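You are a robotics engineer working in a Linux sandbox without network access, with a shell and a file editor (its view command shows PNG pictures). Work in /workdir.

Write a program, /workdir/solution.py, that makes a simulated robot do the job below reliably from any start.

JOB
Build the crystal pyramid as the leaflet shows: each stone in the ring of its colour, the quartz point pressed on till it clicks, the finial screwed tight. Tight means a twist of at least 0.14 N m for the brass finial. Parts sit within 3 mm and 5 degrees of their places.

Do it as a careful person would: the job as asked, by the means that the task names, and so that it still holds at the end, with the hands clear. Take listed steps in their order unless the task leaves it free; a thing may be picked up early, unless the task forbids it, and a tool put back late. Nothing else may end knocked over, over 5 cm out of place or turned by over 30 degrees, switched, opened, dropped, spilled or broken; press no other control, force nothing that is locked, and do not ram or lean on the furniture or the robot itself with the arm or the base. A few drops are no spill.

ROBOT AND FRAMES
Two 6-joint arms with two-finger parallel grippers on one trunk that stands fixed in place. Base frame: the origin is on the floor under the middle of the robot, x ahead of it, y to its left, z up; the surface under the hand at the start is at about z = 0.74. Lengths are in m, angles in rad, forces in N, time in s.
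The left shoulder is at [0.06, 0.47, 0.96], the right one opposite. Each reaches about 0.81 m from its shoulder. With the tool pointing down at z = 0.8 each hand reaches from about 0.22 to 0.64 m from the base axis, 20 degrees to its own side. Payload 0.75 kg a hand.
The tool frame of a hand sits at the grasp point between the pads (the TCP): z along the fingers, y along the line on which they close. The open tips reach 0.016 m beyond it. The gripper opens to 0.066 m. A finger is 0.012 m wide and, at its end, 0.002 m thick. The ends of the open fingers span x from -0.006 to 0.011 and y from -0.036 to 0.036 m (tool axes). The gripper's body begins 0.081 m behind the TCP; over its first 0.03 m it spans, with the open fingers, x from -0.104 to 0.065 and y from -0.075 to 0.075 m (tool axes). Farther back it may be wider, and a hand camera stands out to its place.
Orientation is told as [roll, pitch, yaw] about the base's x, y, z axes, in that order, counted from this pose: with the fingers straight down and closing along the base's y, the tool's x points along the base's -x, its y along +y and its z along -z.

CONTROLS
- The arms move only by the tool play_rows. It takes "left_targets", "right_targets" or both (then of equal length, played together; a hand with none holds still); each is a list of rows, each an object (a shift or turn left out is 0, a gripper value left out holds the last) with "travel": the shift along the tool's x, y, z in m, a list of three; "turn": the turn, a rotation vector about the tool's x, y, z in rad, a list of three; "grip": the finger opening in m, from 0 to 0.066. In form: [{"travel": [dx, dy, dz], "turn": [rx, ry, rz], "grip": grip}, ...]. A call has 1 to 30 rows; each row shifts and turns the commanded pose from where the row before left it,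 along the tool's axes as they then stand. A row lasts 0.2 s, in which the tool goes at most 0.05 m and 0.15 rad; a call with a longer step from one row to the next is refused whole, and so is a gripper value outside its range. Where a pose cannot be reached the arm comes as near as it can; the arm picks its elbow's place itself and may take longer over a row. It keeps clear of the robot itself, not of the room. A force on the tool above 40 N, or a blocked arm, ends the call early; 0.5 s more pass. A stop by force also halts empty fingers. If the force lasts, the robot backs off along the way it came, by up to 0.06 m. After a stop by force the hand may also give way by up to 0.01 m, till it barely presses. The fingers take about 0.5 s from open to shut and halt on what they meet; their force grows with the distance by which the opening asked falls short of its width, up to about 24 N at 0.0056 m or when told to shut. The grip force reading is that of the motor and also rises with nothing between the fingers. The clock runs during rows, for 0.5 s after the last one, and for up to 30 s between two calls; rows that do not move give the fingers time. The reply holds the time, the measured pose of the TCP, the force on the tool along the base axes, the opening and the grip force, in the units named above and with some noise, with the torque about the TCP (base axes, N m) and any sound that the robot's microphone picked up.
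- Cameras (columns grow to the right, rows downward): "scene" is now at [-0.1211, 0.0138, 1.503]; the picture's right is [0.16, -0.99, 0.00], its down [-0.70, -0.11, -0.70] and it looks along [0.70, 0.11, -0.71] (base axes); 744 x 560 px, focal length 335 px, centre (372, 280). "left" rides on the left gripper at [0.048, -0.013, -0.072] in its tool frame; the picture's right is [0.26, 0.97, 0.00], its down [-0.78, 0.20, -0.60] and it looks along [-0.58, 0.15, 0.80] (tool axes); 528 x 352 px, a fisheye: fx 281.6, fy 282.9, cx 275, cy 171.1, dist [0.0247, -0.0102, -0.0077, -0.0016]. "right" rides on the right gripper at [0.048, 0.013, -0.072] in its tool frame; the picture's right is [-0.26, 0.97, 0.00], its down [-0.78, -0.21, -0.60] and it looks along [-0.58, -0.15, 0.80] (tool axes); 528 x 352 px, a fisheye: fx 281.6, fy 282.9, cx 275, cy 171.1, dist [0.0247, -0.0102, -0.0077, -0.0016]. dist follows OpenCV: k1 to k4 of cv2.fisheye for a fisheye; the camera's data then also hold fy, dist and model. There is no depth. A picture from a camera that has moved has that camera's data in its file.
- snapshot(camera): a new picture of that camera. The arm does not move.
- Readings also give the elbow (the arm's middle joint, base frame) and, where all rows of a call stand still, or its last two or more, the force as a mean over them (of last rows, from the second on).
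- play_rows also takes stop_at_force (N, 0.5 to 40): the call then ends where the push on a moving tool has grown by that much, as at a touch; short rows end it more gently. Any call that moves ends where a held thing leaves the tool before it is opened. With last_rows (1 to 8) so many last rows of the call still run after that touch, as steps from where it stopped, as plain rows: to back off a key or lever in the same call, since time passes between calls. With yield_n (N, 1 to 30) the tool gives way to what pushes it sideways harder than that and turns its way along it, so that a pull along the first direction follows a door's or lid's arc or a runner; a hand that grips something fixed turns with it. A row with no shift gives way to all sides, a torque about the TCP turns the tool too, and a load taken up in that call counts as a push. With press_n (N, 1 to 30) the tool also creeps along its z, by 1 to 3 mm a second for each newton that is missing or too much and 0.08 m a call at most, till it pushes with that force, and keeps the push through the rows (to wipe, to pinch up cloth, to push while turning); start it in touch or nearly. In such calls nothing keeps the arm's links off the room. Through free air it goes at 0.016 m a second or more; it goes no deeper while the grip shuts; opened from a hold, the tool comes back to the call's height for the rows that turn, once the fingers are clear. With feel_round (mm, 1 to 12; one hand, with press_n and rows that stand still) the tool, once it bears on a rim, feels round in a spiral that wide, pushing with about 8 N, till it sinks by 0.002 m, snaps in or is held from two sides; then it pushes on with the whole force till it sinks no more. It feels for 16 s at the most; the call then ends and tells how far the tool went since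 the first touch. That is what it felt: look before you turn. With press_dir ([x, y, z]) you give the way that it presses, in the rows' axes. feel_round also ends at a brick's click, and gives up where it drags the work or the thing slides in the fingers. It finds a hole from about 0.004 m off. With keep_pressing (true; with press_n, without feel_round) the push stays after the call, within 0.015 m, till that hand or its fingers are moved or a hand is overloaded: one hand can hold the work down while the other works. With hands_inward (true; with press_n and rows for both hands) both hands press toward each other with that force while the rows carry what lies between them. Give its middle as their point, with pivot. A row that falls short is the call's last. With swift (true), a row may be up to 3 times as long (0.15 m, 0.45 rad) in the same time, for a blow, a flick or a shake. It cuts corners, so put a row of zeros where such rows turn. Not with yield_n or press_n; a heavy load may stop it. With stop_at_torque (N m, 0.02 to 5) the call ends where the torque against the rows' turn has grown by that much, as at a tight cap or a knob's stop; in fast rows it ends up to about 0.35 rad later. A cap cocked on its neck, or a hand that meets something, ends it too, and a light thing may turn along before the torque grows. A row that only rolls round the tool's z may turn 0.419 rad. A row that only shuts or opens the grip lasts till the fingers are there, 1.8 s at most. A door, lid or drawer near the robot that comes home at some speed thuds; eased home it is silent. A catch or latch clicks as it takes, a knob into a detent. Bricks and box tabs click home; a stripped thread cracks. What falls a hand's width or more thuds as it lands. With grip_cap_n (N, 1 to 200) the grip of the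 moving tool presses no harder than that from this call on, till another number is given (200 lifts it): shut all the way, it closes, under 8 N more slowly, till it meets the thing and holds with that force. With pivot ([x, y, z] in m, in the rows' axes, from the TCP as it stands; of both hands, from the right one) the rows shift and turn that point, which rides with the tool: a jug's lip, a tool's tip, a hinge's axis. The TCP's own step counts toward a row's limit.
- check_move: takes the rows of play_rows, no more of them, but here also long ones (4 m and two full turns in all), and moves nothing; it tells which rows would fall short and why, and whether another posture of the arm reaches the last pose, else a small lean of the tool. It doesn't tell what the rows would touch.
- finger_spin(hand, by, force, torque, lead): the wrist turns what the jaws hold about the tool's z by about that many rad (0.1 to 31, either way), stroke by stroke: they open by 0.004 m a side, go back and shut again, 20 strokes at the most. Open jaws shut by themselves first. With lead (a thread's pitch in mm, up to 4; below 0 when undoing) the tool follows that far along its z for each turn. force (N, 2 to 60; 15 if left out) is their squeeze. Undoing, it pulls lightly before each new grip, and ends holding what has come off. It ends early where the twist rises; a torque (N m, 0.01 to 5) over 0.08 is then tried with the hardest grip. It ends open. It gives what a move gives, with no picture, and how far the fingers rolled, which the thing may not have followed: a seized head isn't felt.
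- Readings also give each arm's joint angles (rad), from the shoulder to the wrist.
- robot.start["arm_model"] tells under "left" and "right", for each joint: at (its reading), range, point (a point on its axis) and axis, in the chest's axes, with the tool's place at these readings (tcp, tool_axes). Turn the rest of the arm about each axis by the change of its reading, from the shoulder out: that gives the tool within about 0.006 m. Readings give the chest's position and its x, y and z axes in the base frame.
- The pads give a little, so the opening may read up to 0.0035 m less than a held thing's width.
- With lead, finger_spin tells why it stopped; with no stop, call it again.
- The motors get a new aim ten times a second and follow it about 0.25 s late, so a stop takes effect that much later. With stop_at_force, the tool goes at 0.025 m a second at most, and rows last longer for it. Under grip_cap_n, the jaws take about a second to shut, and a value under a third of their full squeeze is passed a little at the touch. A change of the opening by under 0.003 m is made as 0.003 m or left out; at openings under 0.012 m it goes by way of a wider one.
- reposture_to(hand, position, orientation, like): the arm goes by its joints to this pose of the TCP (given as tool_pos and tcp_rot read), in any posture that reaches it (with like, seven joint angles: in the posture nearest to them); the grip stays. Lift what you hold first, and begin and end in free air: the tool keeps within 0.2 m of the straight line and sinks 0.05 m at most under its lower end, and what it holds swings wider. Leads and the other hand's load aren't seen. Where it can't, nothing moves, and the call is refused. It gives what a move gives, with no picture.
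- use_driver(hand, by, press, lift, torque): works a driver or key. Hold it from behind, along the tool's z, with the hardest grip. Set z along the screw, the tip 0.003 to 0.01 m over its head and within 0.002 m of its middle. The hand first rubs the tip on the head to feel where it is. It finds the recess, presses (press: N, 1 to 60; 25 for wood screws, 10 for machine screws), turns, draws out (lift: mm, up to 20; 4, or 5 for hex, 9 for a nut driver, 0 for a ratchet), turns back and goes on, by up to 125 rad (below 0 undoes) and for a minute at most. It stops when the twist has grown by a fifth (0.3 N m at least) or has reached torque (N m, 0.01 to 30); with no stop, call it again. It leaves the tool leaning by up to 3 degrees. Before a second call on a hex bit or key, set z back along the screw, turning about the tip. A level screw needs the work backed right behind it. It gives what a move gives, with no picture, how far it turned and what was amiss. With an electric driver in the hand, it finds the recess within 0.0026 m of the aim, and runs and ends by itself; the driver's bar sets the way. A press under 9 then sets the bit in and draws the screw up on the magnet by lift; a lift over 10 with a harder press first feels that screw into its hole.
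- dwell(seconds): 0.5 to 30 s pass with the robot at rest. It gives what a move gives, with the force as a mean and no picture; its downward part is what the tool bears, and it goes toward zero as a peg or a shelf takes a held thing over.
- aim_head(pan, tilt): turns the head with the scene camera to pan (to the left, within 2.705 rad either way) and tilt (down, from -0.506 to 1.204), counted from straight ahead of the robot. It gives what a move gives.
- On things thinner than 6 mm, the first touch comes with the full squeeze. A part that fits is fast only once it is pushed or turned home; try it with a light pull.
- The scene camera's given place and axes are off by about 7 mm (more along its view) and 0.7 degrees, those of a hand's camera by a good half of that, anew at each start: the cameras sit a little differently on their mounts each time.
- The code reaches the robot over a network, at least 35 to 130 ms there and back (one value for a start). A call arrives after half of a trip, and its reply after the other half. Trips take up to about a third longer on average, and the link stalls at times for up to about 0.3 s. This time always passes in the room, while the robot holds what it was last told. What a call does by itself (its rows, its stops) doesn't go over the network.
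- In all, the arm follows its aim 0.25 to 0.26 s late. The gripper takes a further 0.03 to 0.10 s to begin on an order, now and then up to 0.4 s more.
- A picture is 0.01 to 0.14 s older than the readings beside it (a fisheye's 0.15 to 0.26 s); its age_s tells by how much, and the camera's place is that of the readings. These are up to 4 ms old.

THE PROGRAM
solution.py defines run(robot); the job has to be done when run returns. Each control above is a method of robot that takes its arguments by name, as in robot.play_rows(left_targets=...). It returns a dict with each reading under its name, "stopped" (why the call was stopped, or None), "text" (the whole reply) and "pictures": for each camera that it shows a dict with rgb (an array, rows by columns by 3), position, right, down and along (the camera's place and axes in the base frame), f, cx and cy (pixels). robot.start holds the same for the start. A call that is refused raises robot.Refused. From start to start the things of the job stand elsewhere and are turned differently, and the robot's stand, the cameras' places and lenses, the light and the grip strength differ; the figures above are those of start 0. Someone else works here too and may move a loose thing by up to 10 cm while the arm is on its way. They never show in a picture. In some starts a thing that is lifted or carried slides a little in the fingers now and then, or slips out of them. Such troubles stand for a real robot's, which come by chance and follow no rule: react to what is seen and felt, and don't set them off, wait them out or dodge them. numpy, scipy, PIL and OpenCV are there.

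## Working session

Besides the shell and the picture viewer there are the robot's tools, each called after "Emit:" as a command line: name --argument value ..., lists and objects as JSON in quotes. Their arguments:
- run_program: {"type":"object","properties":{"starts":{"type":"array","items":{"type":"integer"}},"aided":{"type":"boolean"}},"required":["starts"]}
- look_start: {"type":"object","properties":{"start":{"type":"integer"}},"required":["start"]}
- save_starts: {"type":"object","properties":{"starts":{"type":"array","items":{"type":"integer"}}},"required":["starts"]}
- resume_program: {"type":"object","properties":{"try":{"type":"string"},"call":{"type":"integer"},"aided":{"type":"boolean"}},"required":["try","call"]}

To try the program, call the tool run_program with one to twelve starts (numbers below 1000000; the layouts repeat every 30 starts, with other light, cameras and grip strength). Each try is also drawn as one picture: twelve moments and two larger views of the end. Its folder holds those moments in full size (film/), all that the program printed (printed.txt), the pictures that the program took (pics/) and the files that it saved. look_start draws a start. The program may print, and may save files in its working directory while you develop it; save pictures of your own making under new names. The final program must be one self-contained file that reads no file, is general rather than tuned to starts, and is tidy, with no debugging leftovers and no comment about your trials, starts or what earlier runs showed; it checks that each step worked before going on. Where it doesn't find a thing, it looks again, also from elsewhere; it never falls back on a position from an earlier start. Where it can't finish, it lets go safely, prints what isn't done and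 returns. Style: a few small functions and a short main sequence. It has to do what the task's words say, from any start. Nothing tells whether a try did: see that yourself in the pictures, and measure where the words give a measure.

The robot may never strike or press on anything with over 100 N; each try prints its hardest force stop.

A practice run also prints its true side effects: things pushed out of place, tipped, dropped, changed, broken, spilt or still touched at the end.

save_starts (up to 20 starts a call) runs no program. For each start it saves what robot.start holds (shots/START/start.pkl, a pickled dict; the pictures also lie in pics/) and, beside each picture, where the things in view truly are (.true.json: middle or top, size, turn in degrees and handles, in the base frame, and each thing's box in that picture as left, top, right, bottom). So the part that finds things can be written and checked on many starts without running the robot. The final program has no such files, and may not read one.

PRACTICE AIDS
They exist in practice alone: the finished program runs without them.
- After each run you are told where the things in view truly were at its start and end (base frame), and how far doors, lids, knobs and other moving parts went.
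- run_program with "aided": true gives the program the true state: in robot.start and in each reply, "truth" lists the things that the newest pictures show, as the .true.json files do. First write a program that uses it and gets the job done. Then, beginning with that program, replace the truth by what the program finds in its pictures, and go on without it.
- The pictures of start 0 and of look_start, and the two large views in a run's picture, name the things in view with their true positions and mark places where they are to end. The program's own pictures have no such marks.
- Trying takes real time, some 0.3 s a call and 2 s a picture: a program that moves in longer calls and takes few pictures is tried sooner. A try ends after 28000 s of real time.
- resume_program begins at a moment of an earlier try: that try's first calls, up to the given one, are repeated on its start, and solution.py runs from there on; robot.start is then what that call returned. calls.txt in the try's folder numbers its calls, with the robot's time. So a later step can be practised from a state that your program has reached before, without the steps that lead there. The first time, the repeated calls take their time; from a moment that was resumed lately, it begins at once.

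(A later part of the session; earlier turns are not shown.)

```bash
cd /workdir && cat src/a_poses.py src/b_shapes.py src/c_kit.py
```

```text
"""Builds the crystal pyramid.

Lengths are in metres unless a table says millimetres; poses are 4x4 matrices in the base frame.
"""
import collections
import contextlib
import copy
import itertools

import cv2
import numpy as np
from numpy.linalg import inv, norm
from scipy.linalg import block_diag
from scipy.optimize import least_squares
from scipy.spatial import KDTree
from scipy.spatial.transform import Rotation

TABLE = 0.74
MM = 0.001
DOWN = np.diag([-1.0, 1, -1, 1])


class Trouble(Exception):
    """A step did not work."""


# ---------------------------------------------------------------------------------------------- poses

def frame(place=(0, 0, 0), turn=(0, 0, 0)):
    pose = np.eye(4)
    pose[:3, :3] = cv2.Rodrigues(np.array(turn, float))[0]
    pose[:3, 3] = place
    return pose


def yawed(angle, place=(0, 0, 0)):
    return frame(place, (0, 0, angle))


def pitched(angle, place=(0, 0, 0)):
    return frame(place, (0, angle, 0))


def pointing(azimuth, tilt, place=(0, 0, 0)):
    """A tool pose whose camera faces the azimuth, with the fingers tilted from straight down towards it."""
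    return yawed(azimuth, place) @ pitched(-tilt) @ DOWN


def raised(pose, height):
    return frame((0, 0, height)) @ pose


def screw(pose):
    """The shift and the rotation vector of a pose, as six numbers."""
    return np.r_[pose[:3, 3], Rotation.from_matrix(pose[:3, :3]).as_rotvec()]


def between(start, end, step):
    """Poses along the straight way from start to end, a step or less apart."""
    change = screw(inv(start) @ end)
    count = int(max(norm(change[:3]), 0.15 * norm(change[3:])) / step) + 1
    return [start @ frame(change[:3] * k / count, change[3:] * k / count) for k in range(1, count + 1)]


def carry(pose, points):
    return points @ pose[:3, :3].T + pose[:3, 3]


def unit(vectors):
    return vectors / np.maximum(norm(vectors, axis=-1, keepdims=True), 1e-12)


def heading(vector):
    return np.arctan2(vector[1], vector[0])


def turns(count, span=2 * np.pi):
    return [yawed(span * k / count) for k in range(count)]


def ring(radius, count):
    angles = (np.arange(count) + 0.5) * 2 * np.pi / count
    return radius * np.c_[np.cos(angles), np.sin(angles), np.zeros(count)]


def fourfold(x, y, z=0.0):
    return [carry(turn, np.array([x, y, z])) for turn in turns(4)]


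# ---------------------------------------------------------------------------------------------- shapes

class Shape:
    """A rigid thing, given in millimetres: cone frusta, and edges and colours on its flat faces."""

    def __init__(self, solids=(), marks=(), spots=(), slab=None):
        self.colours = [solid[0] for solid in solids]
        self.solids = np.array([np.r_[a, b, ra, rb] for _, a, b, ra, rb in solids]).reshape(-1, 8) * MM
        self.marks = np.concatenate([np.zeros((0, 6)), *marks]) * MM
        self.rims = np.concatenate([np.zeros((0, 6)), *map(rim_edges, self.solids)])
        self.skin = np.concatenate([np.zeros((0, 3)), *map(skin_points, self.solids)])
        self.spots = [(colour, np.array(place) * MM) for colour, place in spots]
        self.blocks = [] if slab is None else [box_planes(*slab[:4], 0, slab[4]) * (1, 1, 1, MM)]
        if slab is not None:
            self.skin = np.r_[self.skin, block_points(*np.array(slab) * MM)]
        if not spots:
            self.spots = [(colour, place) for colour, solid in zip(self.colours, self.solids) for place in core_points(solid)]

    def hides(self, eye, rays, margin):
        return meets_solids(self.solids, eye, rays, margin) | meets_blocks(self.blocks, eye, rays)


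def lathe(colour, profile, at=(0, 0)):
    """Frusta through a list of (height, radius)."""
    return [(colour, (*at[:2], z0), (*at[:2], z1), r0, r1) for (z0, r0), (z1, r1) in zip(profile, profile[1:]) if z1 > z0]


def dome(height, radius, start=0.0):
    return [(height + radius * np.sin(a), radius * np.cos(a)) for a in np.arange(start, np.pi / 2 + 0.01, np.pi / 12)]


def circle(centre, radius, count=20):
    """Edge samples: rows of place and direction."""
    around = ring(1.0, count)
    return np.c_[centre + radius * around, np.cross((0, 0, 1), around)]


def polygon(corners, count=24):
    steps = np.linspace(0.04, 0.96, count)[:, None]
    return np.concatenate([np.c_[a + steps * (b - a), np.tile(unit(b - a), (count, 1))]
                           for a, b in zip(np.array(corners, float), np.roll(corners, -1, 0))])


def axes_of(solid):
    axis = unit(solid[3:6] - solid[:3])
    across = unit(np.cross(axis, (0, 1, 0) if abs(axis[2]) > 0.9 else (0, 0, 1)))
    return np.array([across, np.cross(axis, across), axis])


def rim_edges(solid):
    axes = axes_of(solid)
    rims = [(end, circle(0, radius, int(radius / 0.0003) + 1)) for end, radius in ((solid[:3], solid[6]), (solid[3:6], solid[7]))]
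    return np.concatenate([np.c_[end + rim[:, :3] @ axes, rim[:, 3:] @ axes] for end, rim in rims])


def sections(solid, spacing):
    count = int(norm(solid[3:6] - solid[:3]) / spacing) + 1
    for share in (np.arange(count) + 0.5) / count:
        yield solid[:3] + share * (solid[3:6] - solid[:3]), solid[6] + share * (solid[7] - solid[6])


def skin_points(solid):
    return np.concatenate([middle + ring(radius, 5 + int(radius / 0.0015)) @ axes_of(solid) for middle, radius in sections(solid, 0.005)])


def core_points(solid):
    return np.concatenate([middle + ring(0.7 * radius, int(radius / 0.002)) @ axes_of(solid) if radius > 0.007 else middle[None]
                           for middle, radius in sections(solid, 0.012)])


def slab_points(x0, x1, y0, y1, top, spacing=0.007):
    xs, ys = np.meshgrid(*[np.linspace(a, b, int((b - a) / spacing) + 2) for a, b in ((x0, x1), (y0, y1))])
    return np.c_[xs.ravel(), ys.ravel(), np.full(xs.size, top)]


def block_points(x0, x1, y0, y1, top):
    lid = slab_points(x0, x1, y0, y1, top)
    rim = lid[np.isin(lid[:, 0], (x0, x1)) | np.isin(lid[:, 1], (y0, y1))]
    return np.concatenate([lid] + [rim * (1, 1, share) for share in (0.1, 0.4, 0.7)])


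def meets_solids(solids, eye, rays, margin=0.0):
    """Tells which of the stretches from eye to eye + ray pass through a frustum."""
    span = solids[:, 3:6] - solids[:, :3]
    length, axis, start = norm(span, axis=1), unit(span), eye - solids[:, :3]
    slope = (solids[:, 7] - solids[:, 6]) / length
    height, rise = (start * axis).sum(1), rays @ axis.T + 1e-12
    radius = solids[:, 6] + slope * height + margin
    a = (rays * rays).sum(1)[:, None] - rise ** 2 * (1 + slope ** 2)
    b = rays @ start.T - rise * (height + slope * radius)
    c = (start * start).sum(1) - height ** 2 - radius ** 2
    ends = (-margin - height) / rise, (length + margin - height) / rise
    first, last = np.maximum(np.minimum(*ends), 0), np.minimum(np.maximum(*ends), 1)
    nearest = np.clip(-b / (a + 1e-15), first, last)
    inside = np.min([(a * t + 2 * b) * t + c for t in (first, last, nearest)], 0) < 0
    return (inside & (first < last)).any(1)


def side_edges(solid, eye):
    """The two lines along which a frustum's outline runs, seen from the eye."""
    axes, span = axes_of(solid), solid[3:6] - solid[:3]
    x, y, z = axes @ (eye - solid[:3])
    touch = (solid[6] + (solid[7] - solid[6]) / norm(span) * z) / max(np.hypot(x, y), 1e-9)
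    if abs(touch) >= 1:
        return np.zeros((0, 6))
    angles = np.arctan2(y, x) + np.array([1, -1]) * np.arccos(touch)
    out = np.c_[np.cos(angles), np.sin(angles)] @ axes[:2]
    return np.concatenate([np.c_[middle + radius * out, unit(span + (solid[7] - solid[6]) * out)]
                           for middle, radius in sections(solid, 0.002)])


def box_planes(x0, x1, y0, y1, z0, z1):
    """A box as rows of outward normal and offset, in millimetres."""
    return np.c_[np.r_[-np.eye(3), np.eye(3)], [-x0, -y0, -z0, x1, y1, z1]]


def box_edges(box):
    """Points along the edges of a box that is given in millimetres."""
    points = np.array(list(itertools.product(*(np.linspace(*box[k:k + 2], 7) for k in (0, 2, 4)))))
    return points[((points == box[::2]) | (points == box[1::2])).sum(1) >= 2] * MM


HAND_BOXES = [(-21, 21, -76, 76, -112, -81), (-32, 32, -40, 40, -260, -81), (20, 66, -30, 30, -102, -69), (-106, -20, -35, 35, -150, -100)]
FINGER_BOXES = [(-8, 12, -22, 22, -5, 17), (-20, 28, -40, 40, -81, -25)]
HAND_EDGES = np.concatenate([box_edges(box) for box in HAND_BOXES])


def hand_blocks(opening):
    """The hand as convex blocks in the tool frame; the first four are the fingers."""
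    blocks = []
    for side in (1, -1):
        inner = (0, -1, -0.1, -1.3)
        wedge = [inner, (-1, 0, 0.365, 7.4), (1, 0, 0.39, 11.6), (0, 1, 0.47, 10.4), *box_planes(-25, 30, -1, 26, -81, 17)]
        knuckle = [inner, (1, 0, 0.9, 0), *box_planes(-20, 30.5, 0, 26, -81, -24)]
        for planes in (np.array(wedge, float), np.array(knuckle, float)):
            planes[:, 3] += planes[:, 1] * opening / 2 / MM
            blocks.append(planes * (1, side, 1, 1))
    blocks += [box_planes(*box) for box in HAND_BOXES]
    return [planes * (1, 1, 1, MM) / norm(planes[:, :3], axis=1, keepdims=True) for planes in blocks]


def meets_blocks(blocks, eye, rays, margin=0.0):
    """Tells which of the stretches from eye to eye + ray pass through a convex block."""
    met = np.zeros(len(rays), bool)
    for planes in blocks:
        rate = rays @ planes[:, :3].T + 1e-12
        crossing = (planes[:, 3] + margin - planes[:, :3] @ eye) / rate
        met |= np.where(rate < 0, crossing, 0).max(1).clip(0) < np.where(rate > 0, crossing, 1).min(1).clip(None, 1)
    return met


def gaps_to_blocks(blocks, points):
    return np.min([(points @ planes[:, :3].T - planes[:, 3]).max(1) for planes in blocks], 0)


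HAND = Shape()
HAND.blocks, HAND.skin = hand_blocks(0.02), np.concatenate([HAND_EDGES, *map(box_edges, FINGER_BOXES)])


# ---------------------------------------------------------------------------------------------- the kit

STONES = ('blue', 'pink', 'purple', 'green')
POCKETS, INNER, CORNERS = fourfold(60, 0, 26), fourfold(40, 40, 26), fourfold(72, 72, 26)
CENTRE = np.array([0, 0, 26.0])
HOLE_DEPTH, POCKET_DEPTH = 16, 9.5
RACK_SLOTS = [(0, 0, 6)] + [(0, 40 * k + 40, 6) for k in range(4)] + [(-44, 40 * k + 20, 6) for k in range(4)]


def post(length):
    return [(0, 6), (length, 6), (length, 3.5), (length + 8, 3.5), (length + 13, 1.5)]


def square_frame(places, bar_height, bar_radius, more=()):
    """Four eyes joined by bars."""
    eyes = [solid for place in places for solid in lathe('copper', [(0, 7.6), (12, 7.6)], place)]
    ends = [np.array([x, y, bar_height]) for x, y, _ in places]
    bars = [('copper', a + 7 * unit(b - a), b - 7 * unit(b - a), bar_radius, bar_radius) for a, b in zip(ends, np.roll(ends, 1, 0))]
    return Shape(eyes + bars + list(more), [circle(np.array([x, y, 12]), 4.9, 14) for x, y, _ in places])


def tube(colour, height, radius):
    return Shape(lathe(colour, [(0, radius), (height, radius)]), [circle(np.array([0, 0, height]), 6.6, 16)])


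PLINTH = Shape(
    marks=[polygon(fourfold(92, 92, 26))] + [circle(place, 6.55, 16) for place in [CENTRE, *INNER, *CORNERS]]
    + [circle(place, radius) for place in POCKETS for radius in (11.2, 15.2)],
    spots=[('walnut', place) for x, y in ((84, 84), (84, 55), (84, -55), (84, 20), (84, -20), (32, 0)) for place in fourfold(x, y, 26)]
    + [(colour, place + 13.2 * out) for colour, place in zip(STONES, POCKETS) for out in ring(1, 6)],
    slab=(-92, 92, -92, 92, 26))
RACK = Shape(marks=[polygon([(-62, -24, 18), (22, -24, 18), (22, 190, 18), (-62, 190, 18)])], slab=(-62, 22, -24, 190, 18))
FULL_RACK = Shape([solid for slot, top in zip(RACK_SLOTS, [66] + [106] * 4 + [56] * 4)
                   for solid in lathe('brass' if top == 66 else 'copper', [(18, 6), (top, 6)], slot)],
                  [RACK.marks / MM], slab=(-62, 22, -24, 190, 18))
SPINDLE = Shape(lathe('brass', [(0, 6), (60, 6)]))
DISC, COIL = tube('black', 10, 24.9), tube('copper', 24, 9.4)
QUARTZ = Shape(lathe('brass', [(0, 9.5), (12, 9.5)]) + lathe('white', [(12, 9), (33.4, 9), (46.3, 0.3)]))
TALL_POST, SHORT_POST = Shape(lathe('copper', post(100))), Shape(lathe('copper', post(50)))
RACKED = (SPINDLE, TALL_POST, SHORT_POST)
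STONE = {colour: Shape(lathe(colour, [(0, 8.6), (6, 9.8)] + dome(21.4, 9.8))) for colour in STONES}
TIE = square_frame(CORNERS, 6, 2.7)
PYRAMID = square_frame(INNER, 8, 2, [('copper', a, b, 3, 3) for a, b in zip(fourfold(34, 34, 8), fourfold(5, 5, 58))]
                       + lathe('copper', [(53, 9), (65, 9)]) + lathe('brass', [(65, 2.9), (76, 2.9)]))
FINIAL = Shape(lathe('brass', [(0, 7.9), (3, 10.8), (7, 13.1), (11, 13.8), (15, 13.7), (19, 12.5), (23, 9.8), (27.5, 0.5)]))

PAD = frame((0.0018, 0, 0.012))
TILTS = np.radians([-90, -45, -30, -20, -10, 0, 10, 20, 30, 45, 90])
PLAIN_AIMS = [pointing(0, tilt) for tilt in TILTS]
RIM_AIMS = [pointing(azimuth, tilt) for azimuth in (0, np.pi) for tilt in TILTS[1:-1]]
# The tie frame only stays level when it is gripped across a corner, with one finger wedged between two bars.
CORNER_AIMS = [frame(turn=(-lean, lean, 0)) @ pointing(azimuth, 0) for azimuth in (-np.pi / 4, 3 * np.pi / 4) for lean in (0.07, 0.11)]


class Part:
    """A thing of the job: how it can be gripped, where on the plinth it belongs, and where it is.

    In millimetres: pinch is the point between the pads, width what they grip, seat the place on the plinth,
    and depth the way from where the part meets its mate to its seat. It looks the same after 1 / order of a turn.
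    """

    def __init__(self, name, shape, pinch=(0, 0, 0), width=0, seat=(0, 0, 0), depth=0, order=24, aims=PLAIN_AIMS):
        self.name, self.shape, self.order = name, shape, order
        self.pinch, self.width, self.seat, self.depth = np.array(pinch) * MM, width * MM, frame(np.array(seat) * MM), depth * MM
        self.grips = [frame(self.pinch) @ aim @ inv(PAD) for aim in aims]
        self.stances = turns(1) if order > 4 else turns(48) if shape.blocks else turns(24, np.pi / 2)
        self.height = shape.skin[:, 2].max()
        self.pose, self.last_rest, self.shunned = None, None, []
        self.fitted, self.fast = False, shape not in (QUARTZ, FINIAL)

    @property
    def skin(self):
        return carry(self.pose, self.shape.skin)

    def lying(self, azimuths):
        """The stances of a round part on its side, with its foot towards each azimuth."""
        on_side = pitched(-np.pi / 2, (self.height / 2, 0, self.shape.solids[:, 6:].max()))
        return [yawed(azimuth) @ on_side for azimuth in azimuths if self.order > 4 and self.shape is not DISC]


def kit():
    """The parts in the leaflet's order."""
    foot, sunk = 26 - HOLE_DEPTH, np.array([0, 0, HOLE_DEPTH])
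    return [Part('spindle', SPINDLE, (0, 0, 30), 12, CENTRE - sunk, HOLE_DEPTH),
            Part('disc', DISC, (0, 0, 7), 50, CENTRE, foot + 34),
            Part('coil', COIL, (0, 0, 13), 18.8, (0, 0, 36), foot + 24),
            Part('quartz point', QUARTZ, (0, 0, 18), 19, (0, 0, 60), foot),
            *(Part('tall post', TALL_POST, (0, 0, 36), 12, hole - sunk, HOLE_DEPTH) for hole in INNER),
            *(Part(colour + ' stone', STONE[colour], (0, 0, 18), 19.6, pocket - (0, 0, POCKET_DEPTH), POCKET_DEPTH)
              for colour, pocket in zip(STONES, POCKETS)),
            *(Part('short post', SHORT_POST, (0, 0, 32), 12, hole - sunk, HOLE_DEPTH) for hole in CORNERS),
            Part('tie frame', TIE, (71, 71, 5.5), 18.8, (0, 0, foot + 50), 13, order=4, aims=CORNER_AIMS),
            Part('pyramid frame', PYRAMID, (0, 0, 61), 18, (0, 0, foot + 100), 13, order=4),
            Part('finial', FINIAL, (0, 0, 14), 27.4, (0, 0, foot + 165), 11)]
```

```bash
cd /workdir && cat src/d_vision.py src/e_survey.py src/f_arm.py
```

```text
# ---------------------------------------------------------------------------------------------- pictures

# Colour classes against the mat: mean and spread of log(red / blue), log(red * blue / green ** 2) and log(brightness).
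PALETTE = [
    ('mat', 0.00, 0.00, -0.03, 0.04, 0.025, 0.14), ('mat', 0.05, 0.00, -0.45, 0.07, 0.035, 0.25),
    ('wood', 0.34, -0.03, 0.15, 0.05, 0.03, 0.10), ('wood', 0.49, -0.03, -0.15, 0.09, 0.035, 0.18),
    ('walnut', 0.44, 0.15, -0.52, 0.10, 0.04, 0.14), ('walnut', 0.40, 0.12, -1.10, 0.15, 0.06, 0.35),
    ('black', 0.00, 0.10, -1.40, 0.16, 0.08, 0.45),
    ('white', -0.02, 0.12, 0.05, 0.06, 0.03, 0.25), ('white', -0.12, 0.15, -0.60, 0.07, 0.035, 0.22),
    ('copper', 0.50, 0.12, -0.10, 0.16, 0.05, 0.20), ('copper', 0.76, 0.16, -0.41, 0.11, 0.04, 0.20),
    ('copper', 1.00, 0.11, -0.62, 0.16, 0.06, 0.25),
    ('brass', 0.64, -0.29, 0.00, 0.18, 0.10, 0.22), ('brass', 1.12, -0.53, -0.42, 0.18, 0.08, 0.22),
    ('blue', -0.88, 0.39, -1.08, 0.18, 0.06, 0.32), ('blue', -0.59, 0.48, -0.62, 0.16, 0.07, 0.18),
    ('pink', 0.25, 0.56, -0.10, 0.07, 0.09, 0.28), ('purple', -0.22, 0.98, -0.60, 0.09, 0.14, 0.30),
    ('green', -0.13, -0.58, -0.40, 0.10, 0.12, 0.15), ('green', -0.27, -0.88, -0.92, 0.09, 0.12, 0.28),
]
# From afar, thin copper and the wound disc blend into other browns.
BLENDS = {'copper': ('copper', 'walnut'), 'black': ('black', 'copper', 'walnut')}
CLASSES = list(dict.fromkeys(row[0] for row in PALETTE))


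def sample(image, pixels):
    flat = pixels.reshape(-1, 2).astype('f4')
    padded = np.resize(flat, (len(flat) // 512 + 1, 512, 2))
    values = cv2.remap(image, padded, None, cv2.INTER_LINEAR, borderMode=cv2.BORDER_REPLICATE)
    return values.reshape(-1, *image.shape[2:])[:len(flat)].reshape(*pixels.shape[:-1], *image.shape[2:])


class Picture:
    """A picture with its lens and its camera's pose; a hand's picture also knows where the fingers are."""

    def __init__(self, data, pose, mount=None, opening=0.0):
        self.rgb, self.pose, self.mount = data['rgb'], pose, mount
        self.focal = np.array([data['f'], data.get('fy', data['f'])])
        self.centre = np.array([data['cx'], data['cy']])
        self.fisheye = np.r_[np.array(data['dist'])[::-1], 1] if mount is not None else None
        self.circle = 1.02 * data['f'] if mount is not None else np.inf
        self.fingers = hand_blocks(opening)[:4] if mount is not None else []
        self.light = cv2.GaussianBlur((self.rgb.astype('f4') / 128) ** 2.2, (0, 0), 0.7)
        self.likeness = None

    def project(self, points):
        local = carry(inv(self.pose), points)
        if self.fisheye is None:
            return self.centre + self.focal * local[..., :2] / np.maximum(local[..., 2:], 0.01)
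        angle = np.minimum(np.arctan2(norm(local[..., :2], axis=-1), local[..., 2]), 1.35)[..., None]
        return self.centre + self.focal * unit(local[..., :2]) * angle * np.polyval(self.fisheye, angle ** 2)

    def shows(self, points, others=(), margin=0.001):
        """Tells which points lie in the picture, clear of the fingers and of other things."""
        pixels, eye = self.project(points), self.pose[:3, 3]
        seen = (pixels > 4).all(1) & (pixels < np.array(self.rgb.shape[1::-1]) - 5).all(1) & (norm(pixels - self.centre, axis=1) < self.circle)
        if self.fingers:
            to_tool = self.mount @ inv(self.pose)
            seen[seen] = ~meets_blocks(self.fingers, self.mount[:3, 3], (points[seen] - eye) @ to_tool[:3, :3].T, margin)
        rays = points - eye - 0.002 * unit(points - eye)
        for thing in others:
            seen[seen] = ~thing.shape.hides(carry(inv(thing.pose), eye), rays[seen] @ thing.pose[:3, :3], margin)
        return seen

    def clear_pixels(self):
        """The pixels that lie inside the lens's circle and clear of the fingers, as ones."""
        height, width = self.rgb.shape[:2]
        if self.fisheye is None:
            return np.ones((height, width), 'f4')
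        spots = (np.mgrid[1.5:width:4, 1.5:height:4].T.reshape(-1, 2) - self.centre) / self.focal
        angles = np.linspace(0, 1.35, 50)
        angle = np.interp(norm(spots, axis=1), angles * np.polyval(self.fisheye, angles ** 2), angles)[:, None]
        clear = self.shows(carry(self.pose, 0.2 * np.c_[unit(spots) * np.sin(angle), np.cos(angle)]), margin=0.002)
        return cv2.resize(clear.reshape(-1, len(np.arange(1.5, width, 4))).astype('f4'), (width, height))

    def like(self, names):
        return self.likeness[..., [CLASSES.index(name) for name in names]].sum(2, dtype='f4') / 255

    def classify(self, mat):
        """Works out, for each pixel, how likely each colour class is."""
        logs = np.log((cv2.GaussianBlur(self.rgb.astype('f4'), (0, 0), 0.6) + 6) / (mat + 6)).astype('f4')
        traits = logs @ np.array([[1, 1, 0.5], [0, -2, 0.5], [-1, 1, 0]], 'f4')
        odds = np.zeros((*logs.shape[:2], len(CLASSES)), 'f4')
        for name, *numbers in PALETTE:
            mean, spread = np.array(numbers, 'f4').reshape(2, 3)
            odds[..., CLASSES.index(name)] += (1 + (((traits - mean) / spread) ** 2).sum(2) / 8) ** -5.5 / spread.prod() ** 0.5
        self.likeness = (255 * odds / (odds.sum(2, keepdims=True) + 1e-3)).astype('u1')


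def mat_colour(pictures):
    """The colour of the cutting mat, the least red of the large surfaces in front of the robot."""
    points = slab_points(0.33, 0.55, -0.3, 0.4, TABLE)
    colours = np.concatenate([sample(picture.rgb, picture.project(points[picture.shows(points)])) for picture in pictures]) + 6.0
    colours = colours[colours[:, 1] > 0.6 * np.median(colours[:, 1])]
    redness = np.log(colours[:, 0] / colours[:, 1])
    return np.median(colours[np.abs(redness - np.percentile(redness, 15)) < 0.035], 0) - 6


def outline(picture, shape, pose, others):
    """The visible edge samples of a thing: places, pixels, picture normals, and whether they bound its silhouette."""
    eye = carry(inv(pose), picture.pose[:3, 3])
    edges = np.concatenate([shape.rims, *(side_edges(solid, eye) for solid in shape.solids)])
    step = unit(np.cross(edges[:, :3] - eye, edges[:, 3:]))
    hit = [meets_solids(shape.solids, eye, 3 * (edges[:, :3] + sign * 1e-4 * step - eye)) for sign in (1, -1)]
    edges[hit[0], 3:] *= -1
    marks = shape.marks[~meets_solids(shape.solids, eye, 0.99 * (shape.marks[:, :3] - eye))]
    edges = np.r_[edges[hit[0] != hit[1]], marks]
    bounds = np.arange(len(edges)) < len(edges) - len(marks)
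    points = carry(pose, edges[:, :3])
    seen = picture.shows(points, others)
    points, pixels = points[seen], picture.project(points[seen])
    along = unit(picture.project(points + 1e-4 * unit(edges[seen, 3:]) @ pose[:3, :3].T) - pixels)
    return points, pixels, np.c_[-along[:, 1], along[:, 0]], bounds[seen]


def find_edges(picture, pixels, normals, radius, favour=1.0):
    """Looks along each normal for the best step in colour; gives its distance in pixels and its contrast."""
    steps = np.arange(-radius - 1, radius + 1.01, 0.5)
    line = sample(picture.light, pixels[:, None] + normals[:, None] * steps[:, None])
    slope = norm(line[:, 2:] - line[:, :-2], axis=2)
    contrast = slope / (norm(line[:, 1:-1], axis=2) + 0.15)
    steps, rows = steps[1:-1], np.arange(len(pixels))
    peak = np.pad((slope[:, 1:-1] >= slope[:, 2:]) & (slope[:, 1:-1] >= slope[:, :-2]), ((0, 0), (1, 1)))
    merit = peak * np.minimum(contrast, 0.3) * favour * np.exp(-0.5 * (steps / radius) ** 2)
    best = merit.argmax(1).clip(1, len(steps) - 2)
    a, b, c = (slope[rows, best + k] for k in (-1, 0, 1))
    return steps[best] + 0.25 * (a - c) / np.minimum(a - 2 * b + c, -1e-9), (peak * contrast)[rows, best]


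def colour_steps(picture, shape, pixels, normals, bounds, radius):
    """Along each normal, how much each place looks like the step from the thing's colours to others."""
    own = picture.like(set(shape.colours))
    steps = np.arange(-radius - 2.5, radius + 2.51, 0.5)
    line = sample(own, pixels[:, None] + normals[:, None] * steps[:, None])
    return np.where(bounds[:, None], 0.2 + line[:, :-8] * (1 - line[:, 8:]), 1)


def edge_equations(picture, shape, pose, others, radius):
    """For each edge sample: how it moves with the pose and with a blur of the outline, its miss, and its contrast."""
    points, pixels, normals, bounds = outline(picture, shape, pose, others)
    favour = colour_steps(picture, shape, pixels, normals, bounds, radius) if shape.colours else 1.0
    shift = np.stack([((picture.project(points + 1e-6 * axis) - pixels) * normals).sum(1) / 1e-6 for axis in pose[:3, :3].T], 1)
    return np.column_stack([shift, np.cross(carry(inv(pose), points), shift), bounds, *find_edges(picture, pixels, normals, radius, favour)])


def fit(pictures, shape, prior, spread, others=(), radii=(6, 4, 3, 2, 2), about=np.eye(4)):
    """Lays a thing's edges on those in the pictures, letting it shift and turn by some spread about a frame of its own.

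    Gives the pose, the share of its edges that were found, and the information matrix of the pictures.
    """
    back = about[:3, :3].T
    scaled = np.block([[back, back @ np.cross(about[:3, 3], np.eye(3))], [0 * back, back]]) / np.array(spread)[:, None]
    pose, stiffness = prior, block_diag(scaled.T @ scaled, 4)
    for radius in radii:
        rows = np.concatenate([edge_equations(picture, shape, pose, others, radius) for picture in pictures])
        slopes, misses, clear = rows[:, :7], rows[:, 7], rows[:, 8] > 0.06
        change, rough, strayed = np.zeros(7), 0.00015 * norm(slopes[:, :3], axis=1), np.r_[screw(inv(prior) @ pose), 0]
        noise = np.hypot(0.25 * radius, rough)
        for scale in (4, 2, 1, 1, 1):
            weights = clear / (1 + ((misses - slopes @ change) / (scale * noise)) ** 2) ** 2 / (2 * noise) ** 2
            information = slopes.T @ (slopes * weights[:, None])
            change = np.linalg.solve(information + stiffness, slopes.T @ (weights * misses) - stiffness @ strayed)
        pose = pose @ frame(change[:3], change[3:6])
    found = clear & (np.abs(misses - slopes @ change) < np.hypot(0.9, 3 * rough))
    return pose, found.sum() / (len(found) + 8), information[:6, :6]


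def colour_match(pictures, shape, pose, others=()):
    """How much the pictures show a thing's own colours where it should be."""
    total, count = 0.0, 0.5
    for picture, colour in itertools.product(pictures, sorted({colour for colour, _ in shape.spots})):
        spots, eye = np.array([place for own, place in shape.spots if own == colour]), carry(inv(pose), picture.pose[:3, 3])
        points = carry(pose, spots[~meets_solids(shape.solids[np.array(shape.colours, str) != colour], eye, spots - eye)])
        likeness = sample(picture.like(BLENDS.get(colour, (colour,))), picture.project(points[picture.shows(points, others)]))
        total, count = total + likeness.sum(), count + len(likeness)
    return total / count


class Survey:
    """The colours that several pictures show over a patch of the table, layer by layer."""
    CELL = 0.002

    def __init__(self, pictures, low, high, known=()):
        counts = np.ceil((np.array(high) - low) / self.CELL / 4).astype(int)
        self.grid = low + self.CELL * np.indices(4 * counts).transpose(1, 2, 0)
        self.coarse = self.grid[::4, ::4] + 1.5 * self.CELL
        self.views, self.layers = [(picture, self.cover(picture, known)) for picture in pictures], {}

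    @staticmethod
    def cover(picture, known):
        """The pixels of a picture that neither the fingers nor a known thing hide."""
        free = picture.clear_pixels()
        if len(known):
            sizes = 0.005 * picture.focal[0] / norm(known - picture.pose[:3, 3], axis=1)
            for (u, v), size in zip(picture.project(known).round().astype(int).tolist(), np.ceil(sizes).astype(int).tolist()):
                cv2.circle(free, (u, v), size, 0, -1)
        return free

    def layer(self, level, names):
        """At one height, the mean likeness to some colour classes, and where anything was seen."""
        if (level, names) not in self.layers:
            points = np.dstack([self.coarse, np.full(self.coarse.shape[:2], TABLE + 0.005 * level)])
            total = np.zeros(self.grid.shape, 'f4')
            for picture, free in self.views:
                where = np.dstack([picture.project(points), 1 / norm(points - picture.pose[:3, 3], axis=2)]).astype('f4')
                u, v, nearness = cv2.split(cv2.resize(where, None, fx=4, fy=4))
                total += cv2.remap(np.dstack([picture.like(names) * free, free]), u, v, cv2.INTER_LINEAR) * nearness[..., None]
            self.layers[level, names] = total / (total[..., 1:] + 1)
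        return self.layers[level, names]

    def gather(self, probes, doubt):
        """For each cell, the mean likeness at probes (classes, place) set about it; unseen ones count against it by the doubt."""
        sums = np.zeros(self.grid.shape, 'f4')
        for names, place in probes:
            shifts = [round(x / self.CELL) for x in place[:2]]
            target = tuple(slice(max(-k, 0), max(n - max(k, 0), 0)) for k, n in zip(shifts, sums.shape))
            source = tuple(slice(max(k, 0), max(n + min(k, 0), 0)) for k, n in zip(shifts, sums.shape))
            sums[target] += self.layer(round(place[2] / 0.005), names)[source]
        return sums[..., 0] / (sums[..., 1] + doubt * (len(probes) - sums[..., 1]))

    def search(self, shape, stances, count=1, level=0.0):
        """The likeliest places of a thing in one of the stances, on the table or on a level above it, as pairs of score and pose."""
        best, choice = np.zeros(self.grid.shape[:2], 'f4'), np.zeros(self.grid.shape[:2], int)
        blends, ground = ({}, ('mat', 'wood', 'walnut')) if level else (BLENDS, ('mat', 'wood'))
        stances = [raised(stance, level) for stance in stances]
        for number, stance in enumerate(stances):
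            own = self.gather([(blends.get(colour, (colour,)), carry(stance, place)) for colour, place in shape.spots], 0.8)
            around = self.gather([(ground, place) for place in halo(carry(stance, shape.skin), level)], 0.3)
            score = cv2.GaussianBlur(own * (0.1 + around), (0, 0), 1)
            choice[score > best] = number
            best = np.maximum(best, score)
        for _ in range(count):
            cell = np.unravel_index(best.argmax(), best.shape)
            yield best[cell], frame((*self.grid[cell], TABLE)) @ stances[choice[cell]]
            best[norm(self.grid - self.grid[cell], axis=2) < 0.025] = 0


def halo(points, level):
    """Places on a level just clear of the footprint of some points."""
    (x0, y0), (x1, y1) = points[:, :2].min(0) - 0.012, points[:, :2].max(0) + 0.012
    places = slab_points(x0, x1, y0, y1, level)
    gaps = KDTree(points[:, :2]).query(places[:, :2])[0]
    places = places[(gaps > 0.006) & (gaps < 0.014)]
    return places[np.random.RandomState(0).permutation(len(places))[:28]]


# ---------------------------------------------------------------------------------------------- the arms

ELBOW_OFFSET, UPPER_ARM, FOREARM, WRIST, REACH = 0.0595, 0.3001, 0.3001, 0.1998, 0.6025
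JOINT_LOW, JOINT_HIGH = np.array([-2.5, -1.7, 0.3, -2.9, 0.2, -3.0]), np.array([2.5, 1.2, 3.0, 2.9, 2.15, 3.0])
JOINT_PLAY = np.array([0.002, 0.0115, 0.005, 0.0014, 0.0025, 0.0014])
DECK_FRONT, DECK_TOP = 0.18, 0.845
OPEN = 0.066
MOUNTS = {1: frame((0.0483, -0.0128, -0.0724), (-0.544, -0.4186, 1.2642)),
          -1: frame((0.0483, 0.0128, -0.0724), (-0.4487, -0.5822, 1.759))}


def shoulder(side):
    return np.array([0.06, 0.47 * side, 0.96])


def forward(joints, side):
    return (yawed(-side * joints[0], shoulder(side)) @ pitched(joints[1]) @ pitched(joints[2], (ELBOW_OFFSET, 0, UPPER_ARM))
            @ yawed(-side * joints[3], (0, 0, FOREARM)) @ pitched(joints[4]) @ yawed(-side * joints[5]) @ frame((0, 0, WRIST)))


def inverse(pose, side):
    """The elbow-up joint angles for a tool pose; out of reach, the elbow comes out straight."""
    wrist = pose[:3, 3] - WRIST * pose[:3, 2] - shoulder(side)
    upper, crook = np.hypot(ELBOW_OFFSET, UPPER_ARM), np.arctan2(ELBOW_OFFSET, UPPER_ARM)
    bend = np.arccos(np.clip((wrist @ wrist - upper ** 2 - FOREARM ** 2) / (2 * upper * FOREARM), -1, 1))
    lift = np.arctan2(norm(wrist[:2]), wrist[2]) - np.arctan2(FOREARM * np.sin(bend), upper + FOREARM * np.cos(bend))
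    hand = (yawed(heading(wrist)) @ pitched(lift + bend))[:3, :3].T @ pose[:3, :3]
    return np.array([-side * heading(wrist), lift - crook, bend + crook, -side * heading(hand[:, 2]),
                     np.arccos(np.clip(hand[2, 2], -1, 1)), -side * np.arctan2(hand[2, 1], -hand[2, 0])])


class Arm:
    """One arm: its readings, its calibration, what it holds and its basic moves."""
    shape = HAND

    def __init__(self, robot, name):
        self.robot, self.name, self.side = robot, name, 1 if name == 'left' else -1
        self.offsets, self.base, self.tool = np.zeros(6), np.eye(4), np.eye(4)
        self.mount, self.lens, self.mat, self.left_bound = MOUNTS[self.side], MOUNTS[self.side], None, 0.62
        self.load, self.hold, self.first_hold, self.heard = None, None, None, ''
        self.note(robot.start)
        self.sent, self.taut, self.adrift = self.joints, np.zeros(6), True

    def note(self, reply):
        read = frame(reply[self.name + '_tool_pos'], Rotation.from_euler('xyz', reply[self.name + '_tcp_rot']).as_rotvec())
        self.joints, self.opening, self.reply = inverse(read @ DOWN, self.side), reply[self.name + '_width'], reply
        self.heard += str(reply.get('heard') or '')
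        if self.load:
            self.load.pose = self.pose @ self.hold

    @property
    def pose(self):
        return self.pose_at(self.joints)

    def pose_at(self, joints):
        return self.base @ forward(joints + self.offsets, self.side) @ self.tool

    def joints_for(self, pose):
        return inverse(inv(self.base) @ pose @ inv(self.tool), self.side) - self.offsets

    def room(self, joints):
        """The hand's gap to the robot's deck, as the controller reckons it, and to the furniture at the table's left end."""
        read = carry(forward(joints, self.side), HAND.skin)
        deck = np.maximum(read[:, 0] - DECK_FRONT, read[:, 2] - DECK_TOP).min()
        return min(deck, self.left_bound - carry(self.pose_at(joints), HAND.skin)[:, 1].max())

    def slack(self, pose):
        """How far the arm would be from its limits at a pose, in radians; below zero it is out of reach."""
        joints = self.joints_for(pose)
        slack = min((joints - JOINT_LOW).min(), (JOINT_HIGH - joints).min(), joints[2] + self.offsets[2] - JOINT_LOW[2])
        return slack if slack < 0 else min(slack, 18 * self.room(joints))

    def within_reach(self, pose):
        """The pose, drawn in towards the shoulder as far as need be."""
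        wrist = carry(inv(self.base) @ pose, np.array([0, 0, -WRIST])) - shoulder(self.side)
        excess = norm(wrist[:2]) - max(REACH ** 2 - wrist[2] ** 2, 0) ** 0.5
        return frame(-max(excess, 0) * unit(wrist * (1, 1, 0))) @ pose

    def bearing(self, place):
        return heading(place[:2] - shoulder(self.side)[:2])

    def rest_pose(self):
        place = np.array([0.28, 0.47 * self.side, 1.05])
        return pointing(self.bearing(place), 0, place)

    def rows(self, path):
        poses = [forward(joints, self.side) for joints in [self.sent, *path]]
        for before, after in zip(poses, poses[1:]):
            step = screw(inv(before) @ after)
            count = int(max(norm(step[:3]) / 0.048, norm(step[3:]) / 0.145)) + 1
            for k in range(count):
                travel = frame(turn=-step[3:] * k / count)[:3, :3] @ step[:3] / count
                yield {'travel': travel.tolist(), 'turn': (step[3:] / count).tolist()}

    def play(self, path, grip=None, **options):
        """Sends the arm through a list of joint angles, a row each. Gives the reason if it was stopped."""
        rows, stopped = list(self.rows(path)), None
        if grip is not None:
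            rows[0]['grip'] = float(np.clip(grip, 0, OPEN))
        while rows and not stopped:
            self.note(self.robot.play_rows(**{self.name + '_targets': rows[:30]}, **options))
            rows, stopped = rows[30:], self.reply['stopped'] or next((key for key in self.reply if 'out of reach' in key), None)
        self.sent, self.adrift = self.joints if stopped else path[-1], self.adrift or bool(stopped) or 'press_n' in options
        if self.load and self.opening < 0.4 * self.load.width:
            lost, self.load = self.load, None
            lost.pose = None
            raise Trouble(f'the {lost.name} has slipped out of the fingers')
        return stopped

    def steer(self, path, grip=None, **options):
        """Follows a list of tool poses from where the arm is, taking up each joint's play where it turns back.

        Tells whether it met something; that is a trouble unless the options ask to stop at a force.
        """
        commands, last, command = [], self.joints, self.sent
        for goal in (self.joints_for(self.within_reach(pose)) for pose in path):
            taut = np.clip(self.taut + (goal - last) / 0.002, -1, 1)
            command = command + goal - last + (taut - self.taut) * JOINT_PLAY
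            commands.append(command)
            self.taut, last = taut, goal
        stopped = self.play(commands, grip, **options)
        if stopped and not options:
            raise Trouble(stopped)
        return bool(stopped)

    def glide(self, goal, grip=None):
        self.steer(between(self.pose, goal, 0.012), grip)

    def plumb(self, goal, step=0.02, **options):
        """Goes straight down or up to a pose, slowing towards the end; what is amiss sideways is put right at once."""
        height = self.pose[2, 3] - goal[2, 3]
        count = int(1.5 * abs(height) / step) + 1
        return self.steer([raised(goal, height * (1 - np.sin(np.pi / 2 * (k + 1) / count))) for k in range(count)], **options)

    def touch(self, goal, force=8):
        """Goes gently down towards a pose, and tells whether it met something on the way."""
        return self.plumb(goal, 0.004, stop_at_force=force)

    def press(self, force, rows=1, **options):
        self.play([self.sent] * rows, press_n=force, press_dir=(-self.pose[2, :3]).tolist(), **options)

    def grip(self, opening):
        self.play([self.sent], opening)

    def arc(self, start, end):
        """Joint angles on the way between two sets of them, with no sag under the straight line."""
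        first, last = forward(start, self.side), forward(end, self.side)
        count = int(max(norm(last[:3, 3] - first[:3, 3]) / 0.028, np.abs(end - start).max() / 0.09)) + 2
        for share in (1 - np.cos(np.pi * np.arange(1, count + 1) / count)) / 2:
            pose = forward(start + share * (end - start), self.side)
            lifted = inverse(raised(pose, max(first[2, 3] + share * (last[2, 3] - first[2, 3]) - pose[2, 3], 0)), self.side)
            yield lifted if lifted[2] > JOINT_LOW[2] else start + share * (end - start)

    def sweep(self, goal, grip=None):
        """Moves by the joints to a pose in free air."""
        if self.slack(goal) < -0.03:
            raise Trouble('a pose is out of reach')
        end = self.joints_for(goal)
        if self.adrift:
            self.reposture(self.joints)
        self.taut = np.clip(self.taut + (end - self.sent) / 0.01, -1, 1)
        stopped = self.play(list(self.arc(self.sent, end)), grip)
        if stopped:
            raise Trouble(stopped)

    def reposture(self, joints):
        """Goes to some joint angles as an absolute aim, after which the commanded pose is known again."""
        pose = forward(joints, self.side)
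        self.note(self.robot.reposture_to(hand=self.name, position=pose[:3, 3].tolist(), like=np.insert(joints, 2, 0).tolist(),
                                          orientation=Rotation.from_matrix((pose @ DOWN)[:3, :3]).as_euler('xyz').tolist()))
        self.sent, self.adrift = joints, False

    def picture(self):
        picture = Picture(self.robot.snapshot(camera=self.name)['pictures'][self.name], self.pose @ self.lens, self.mount, self.opening)
        picture.joints = self.joints
        if self.mat is not None:
            picture.classify(self.mat)
        return picture
```

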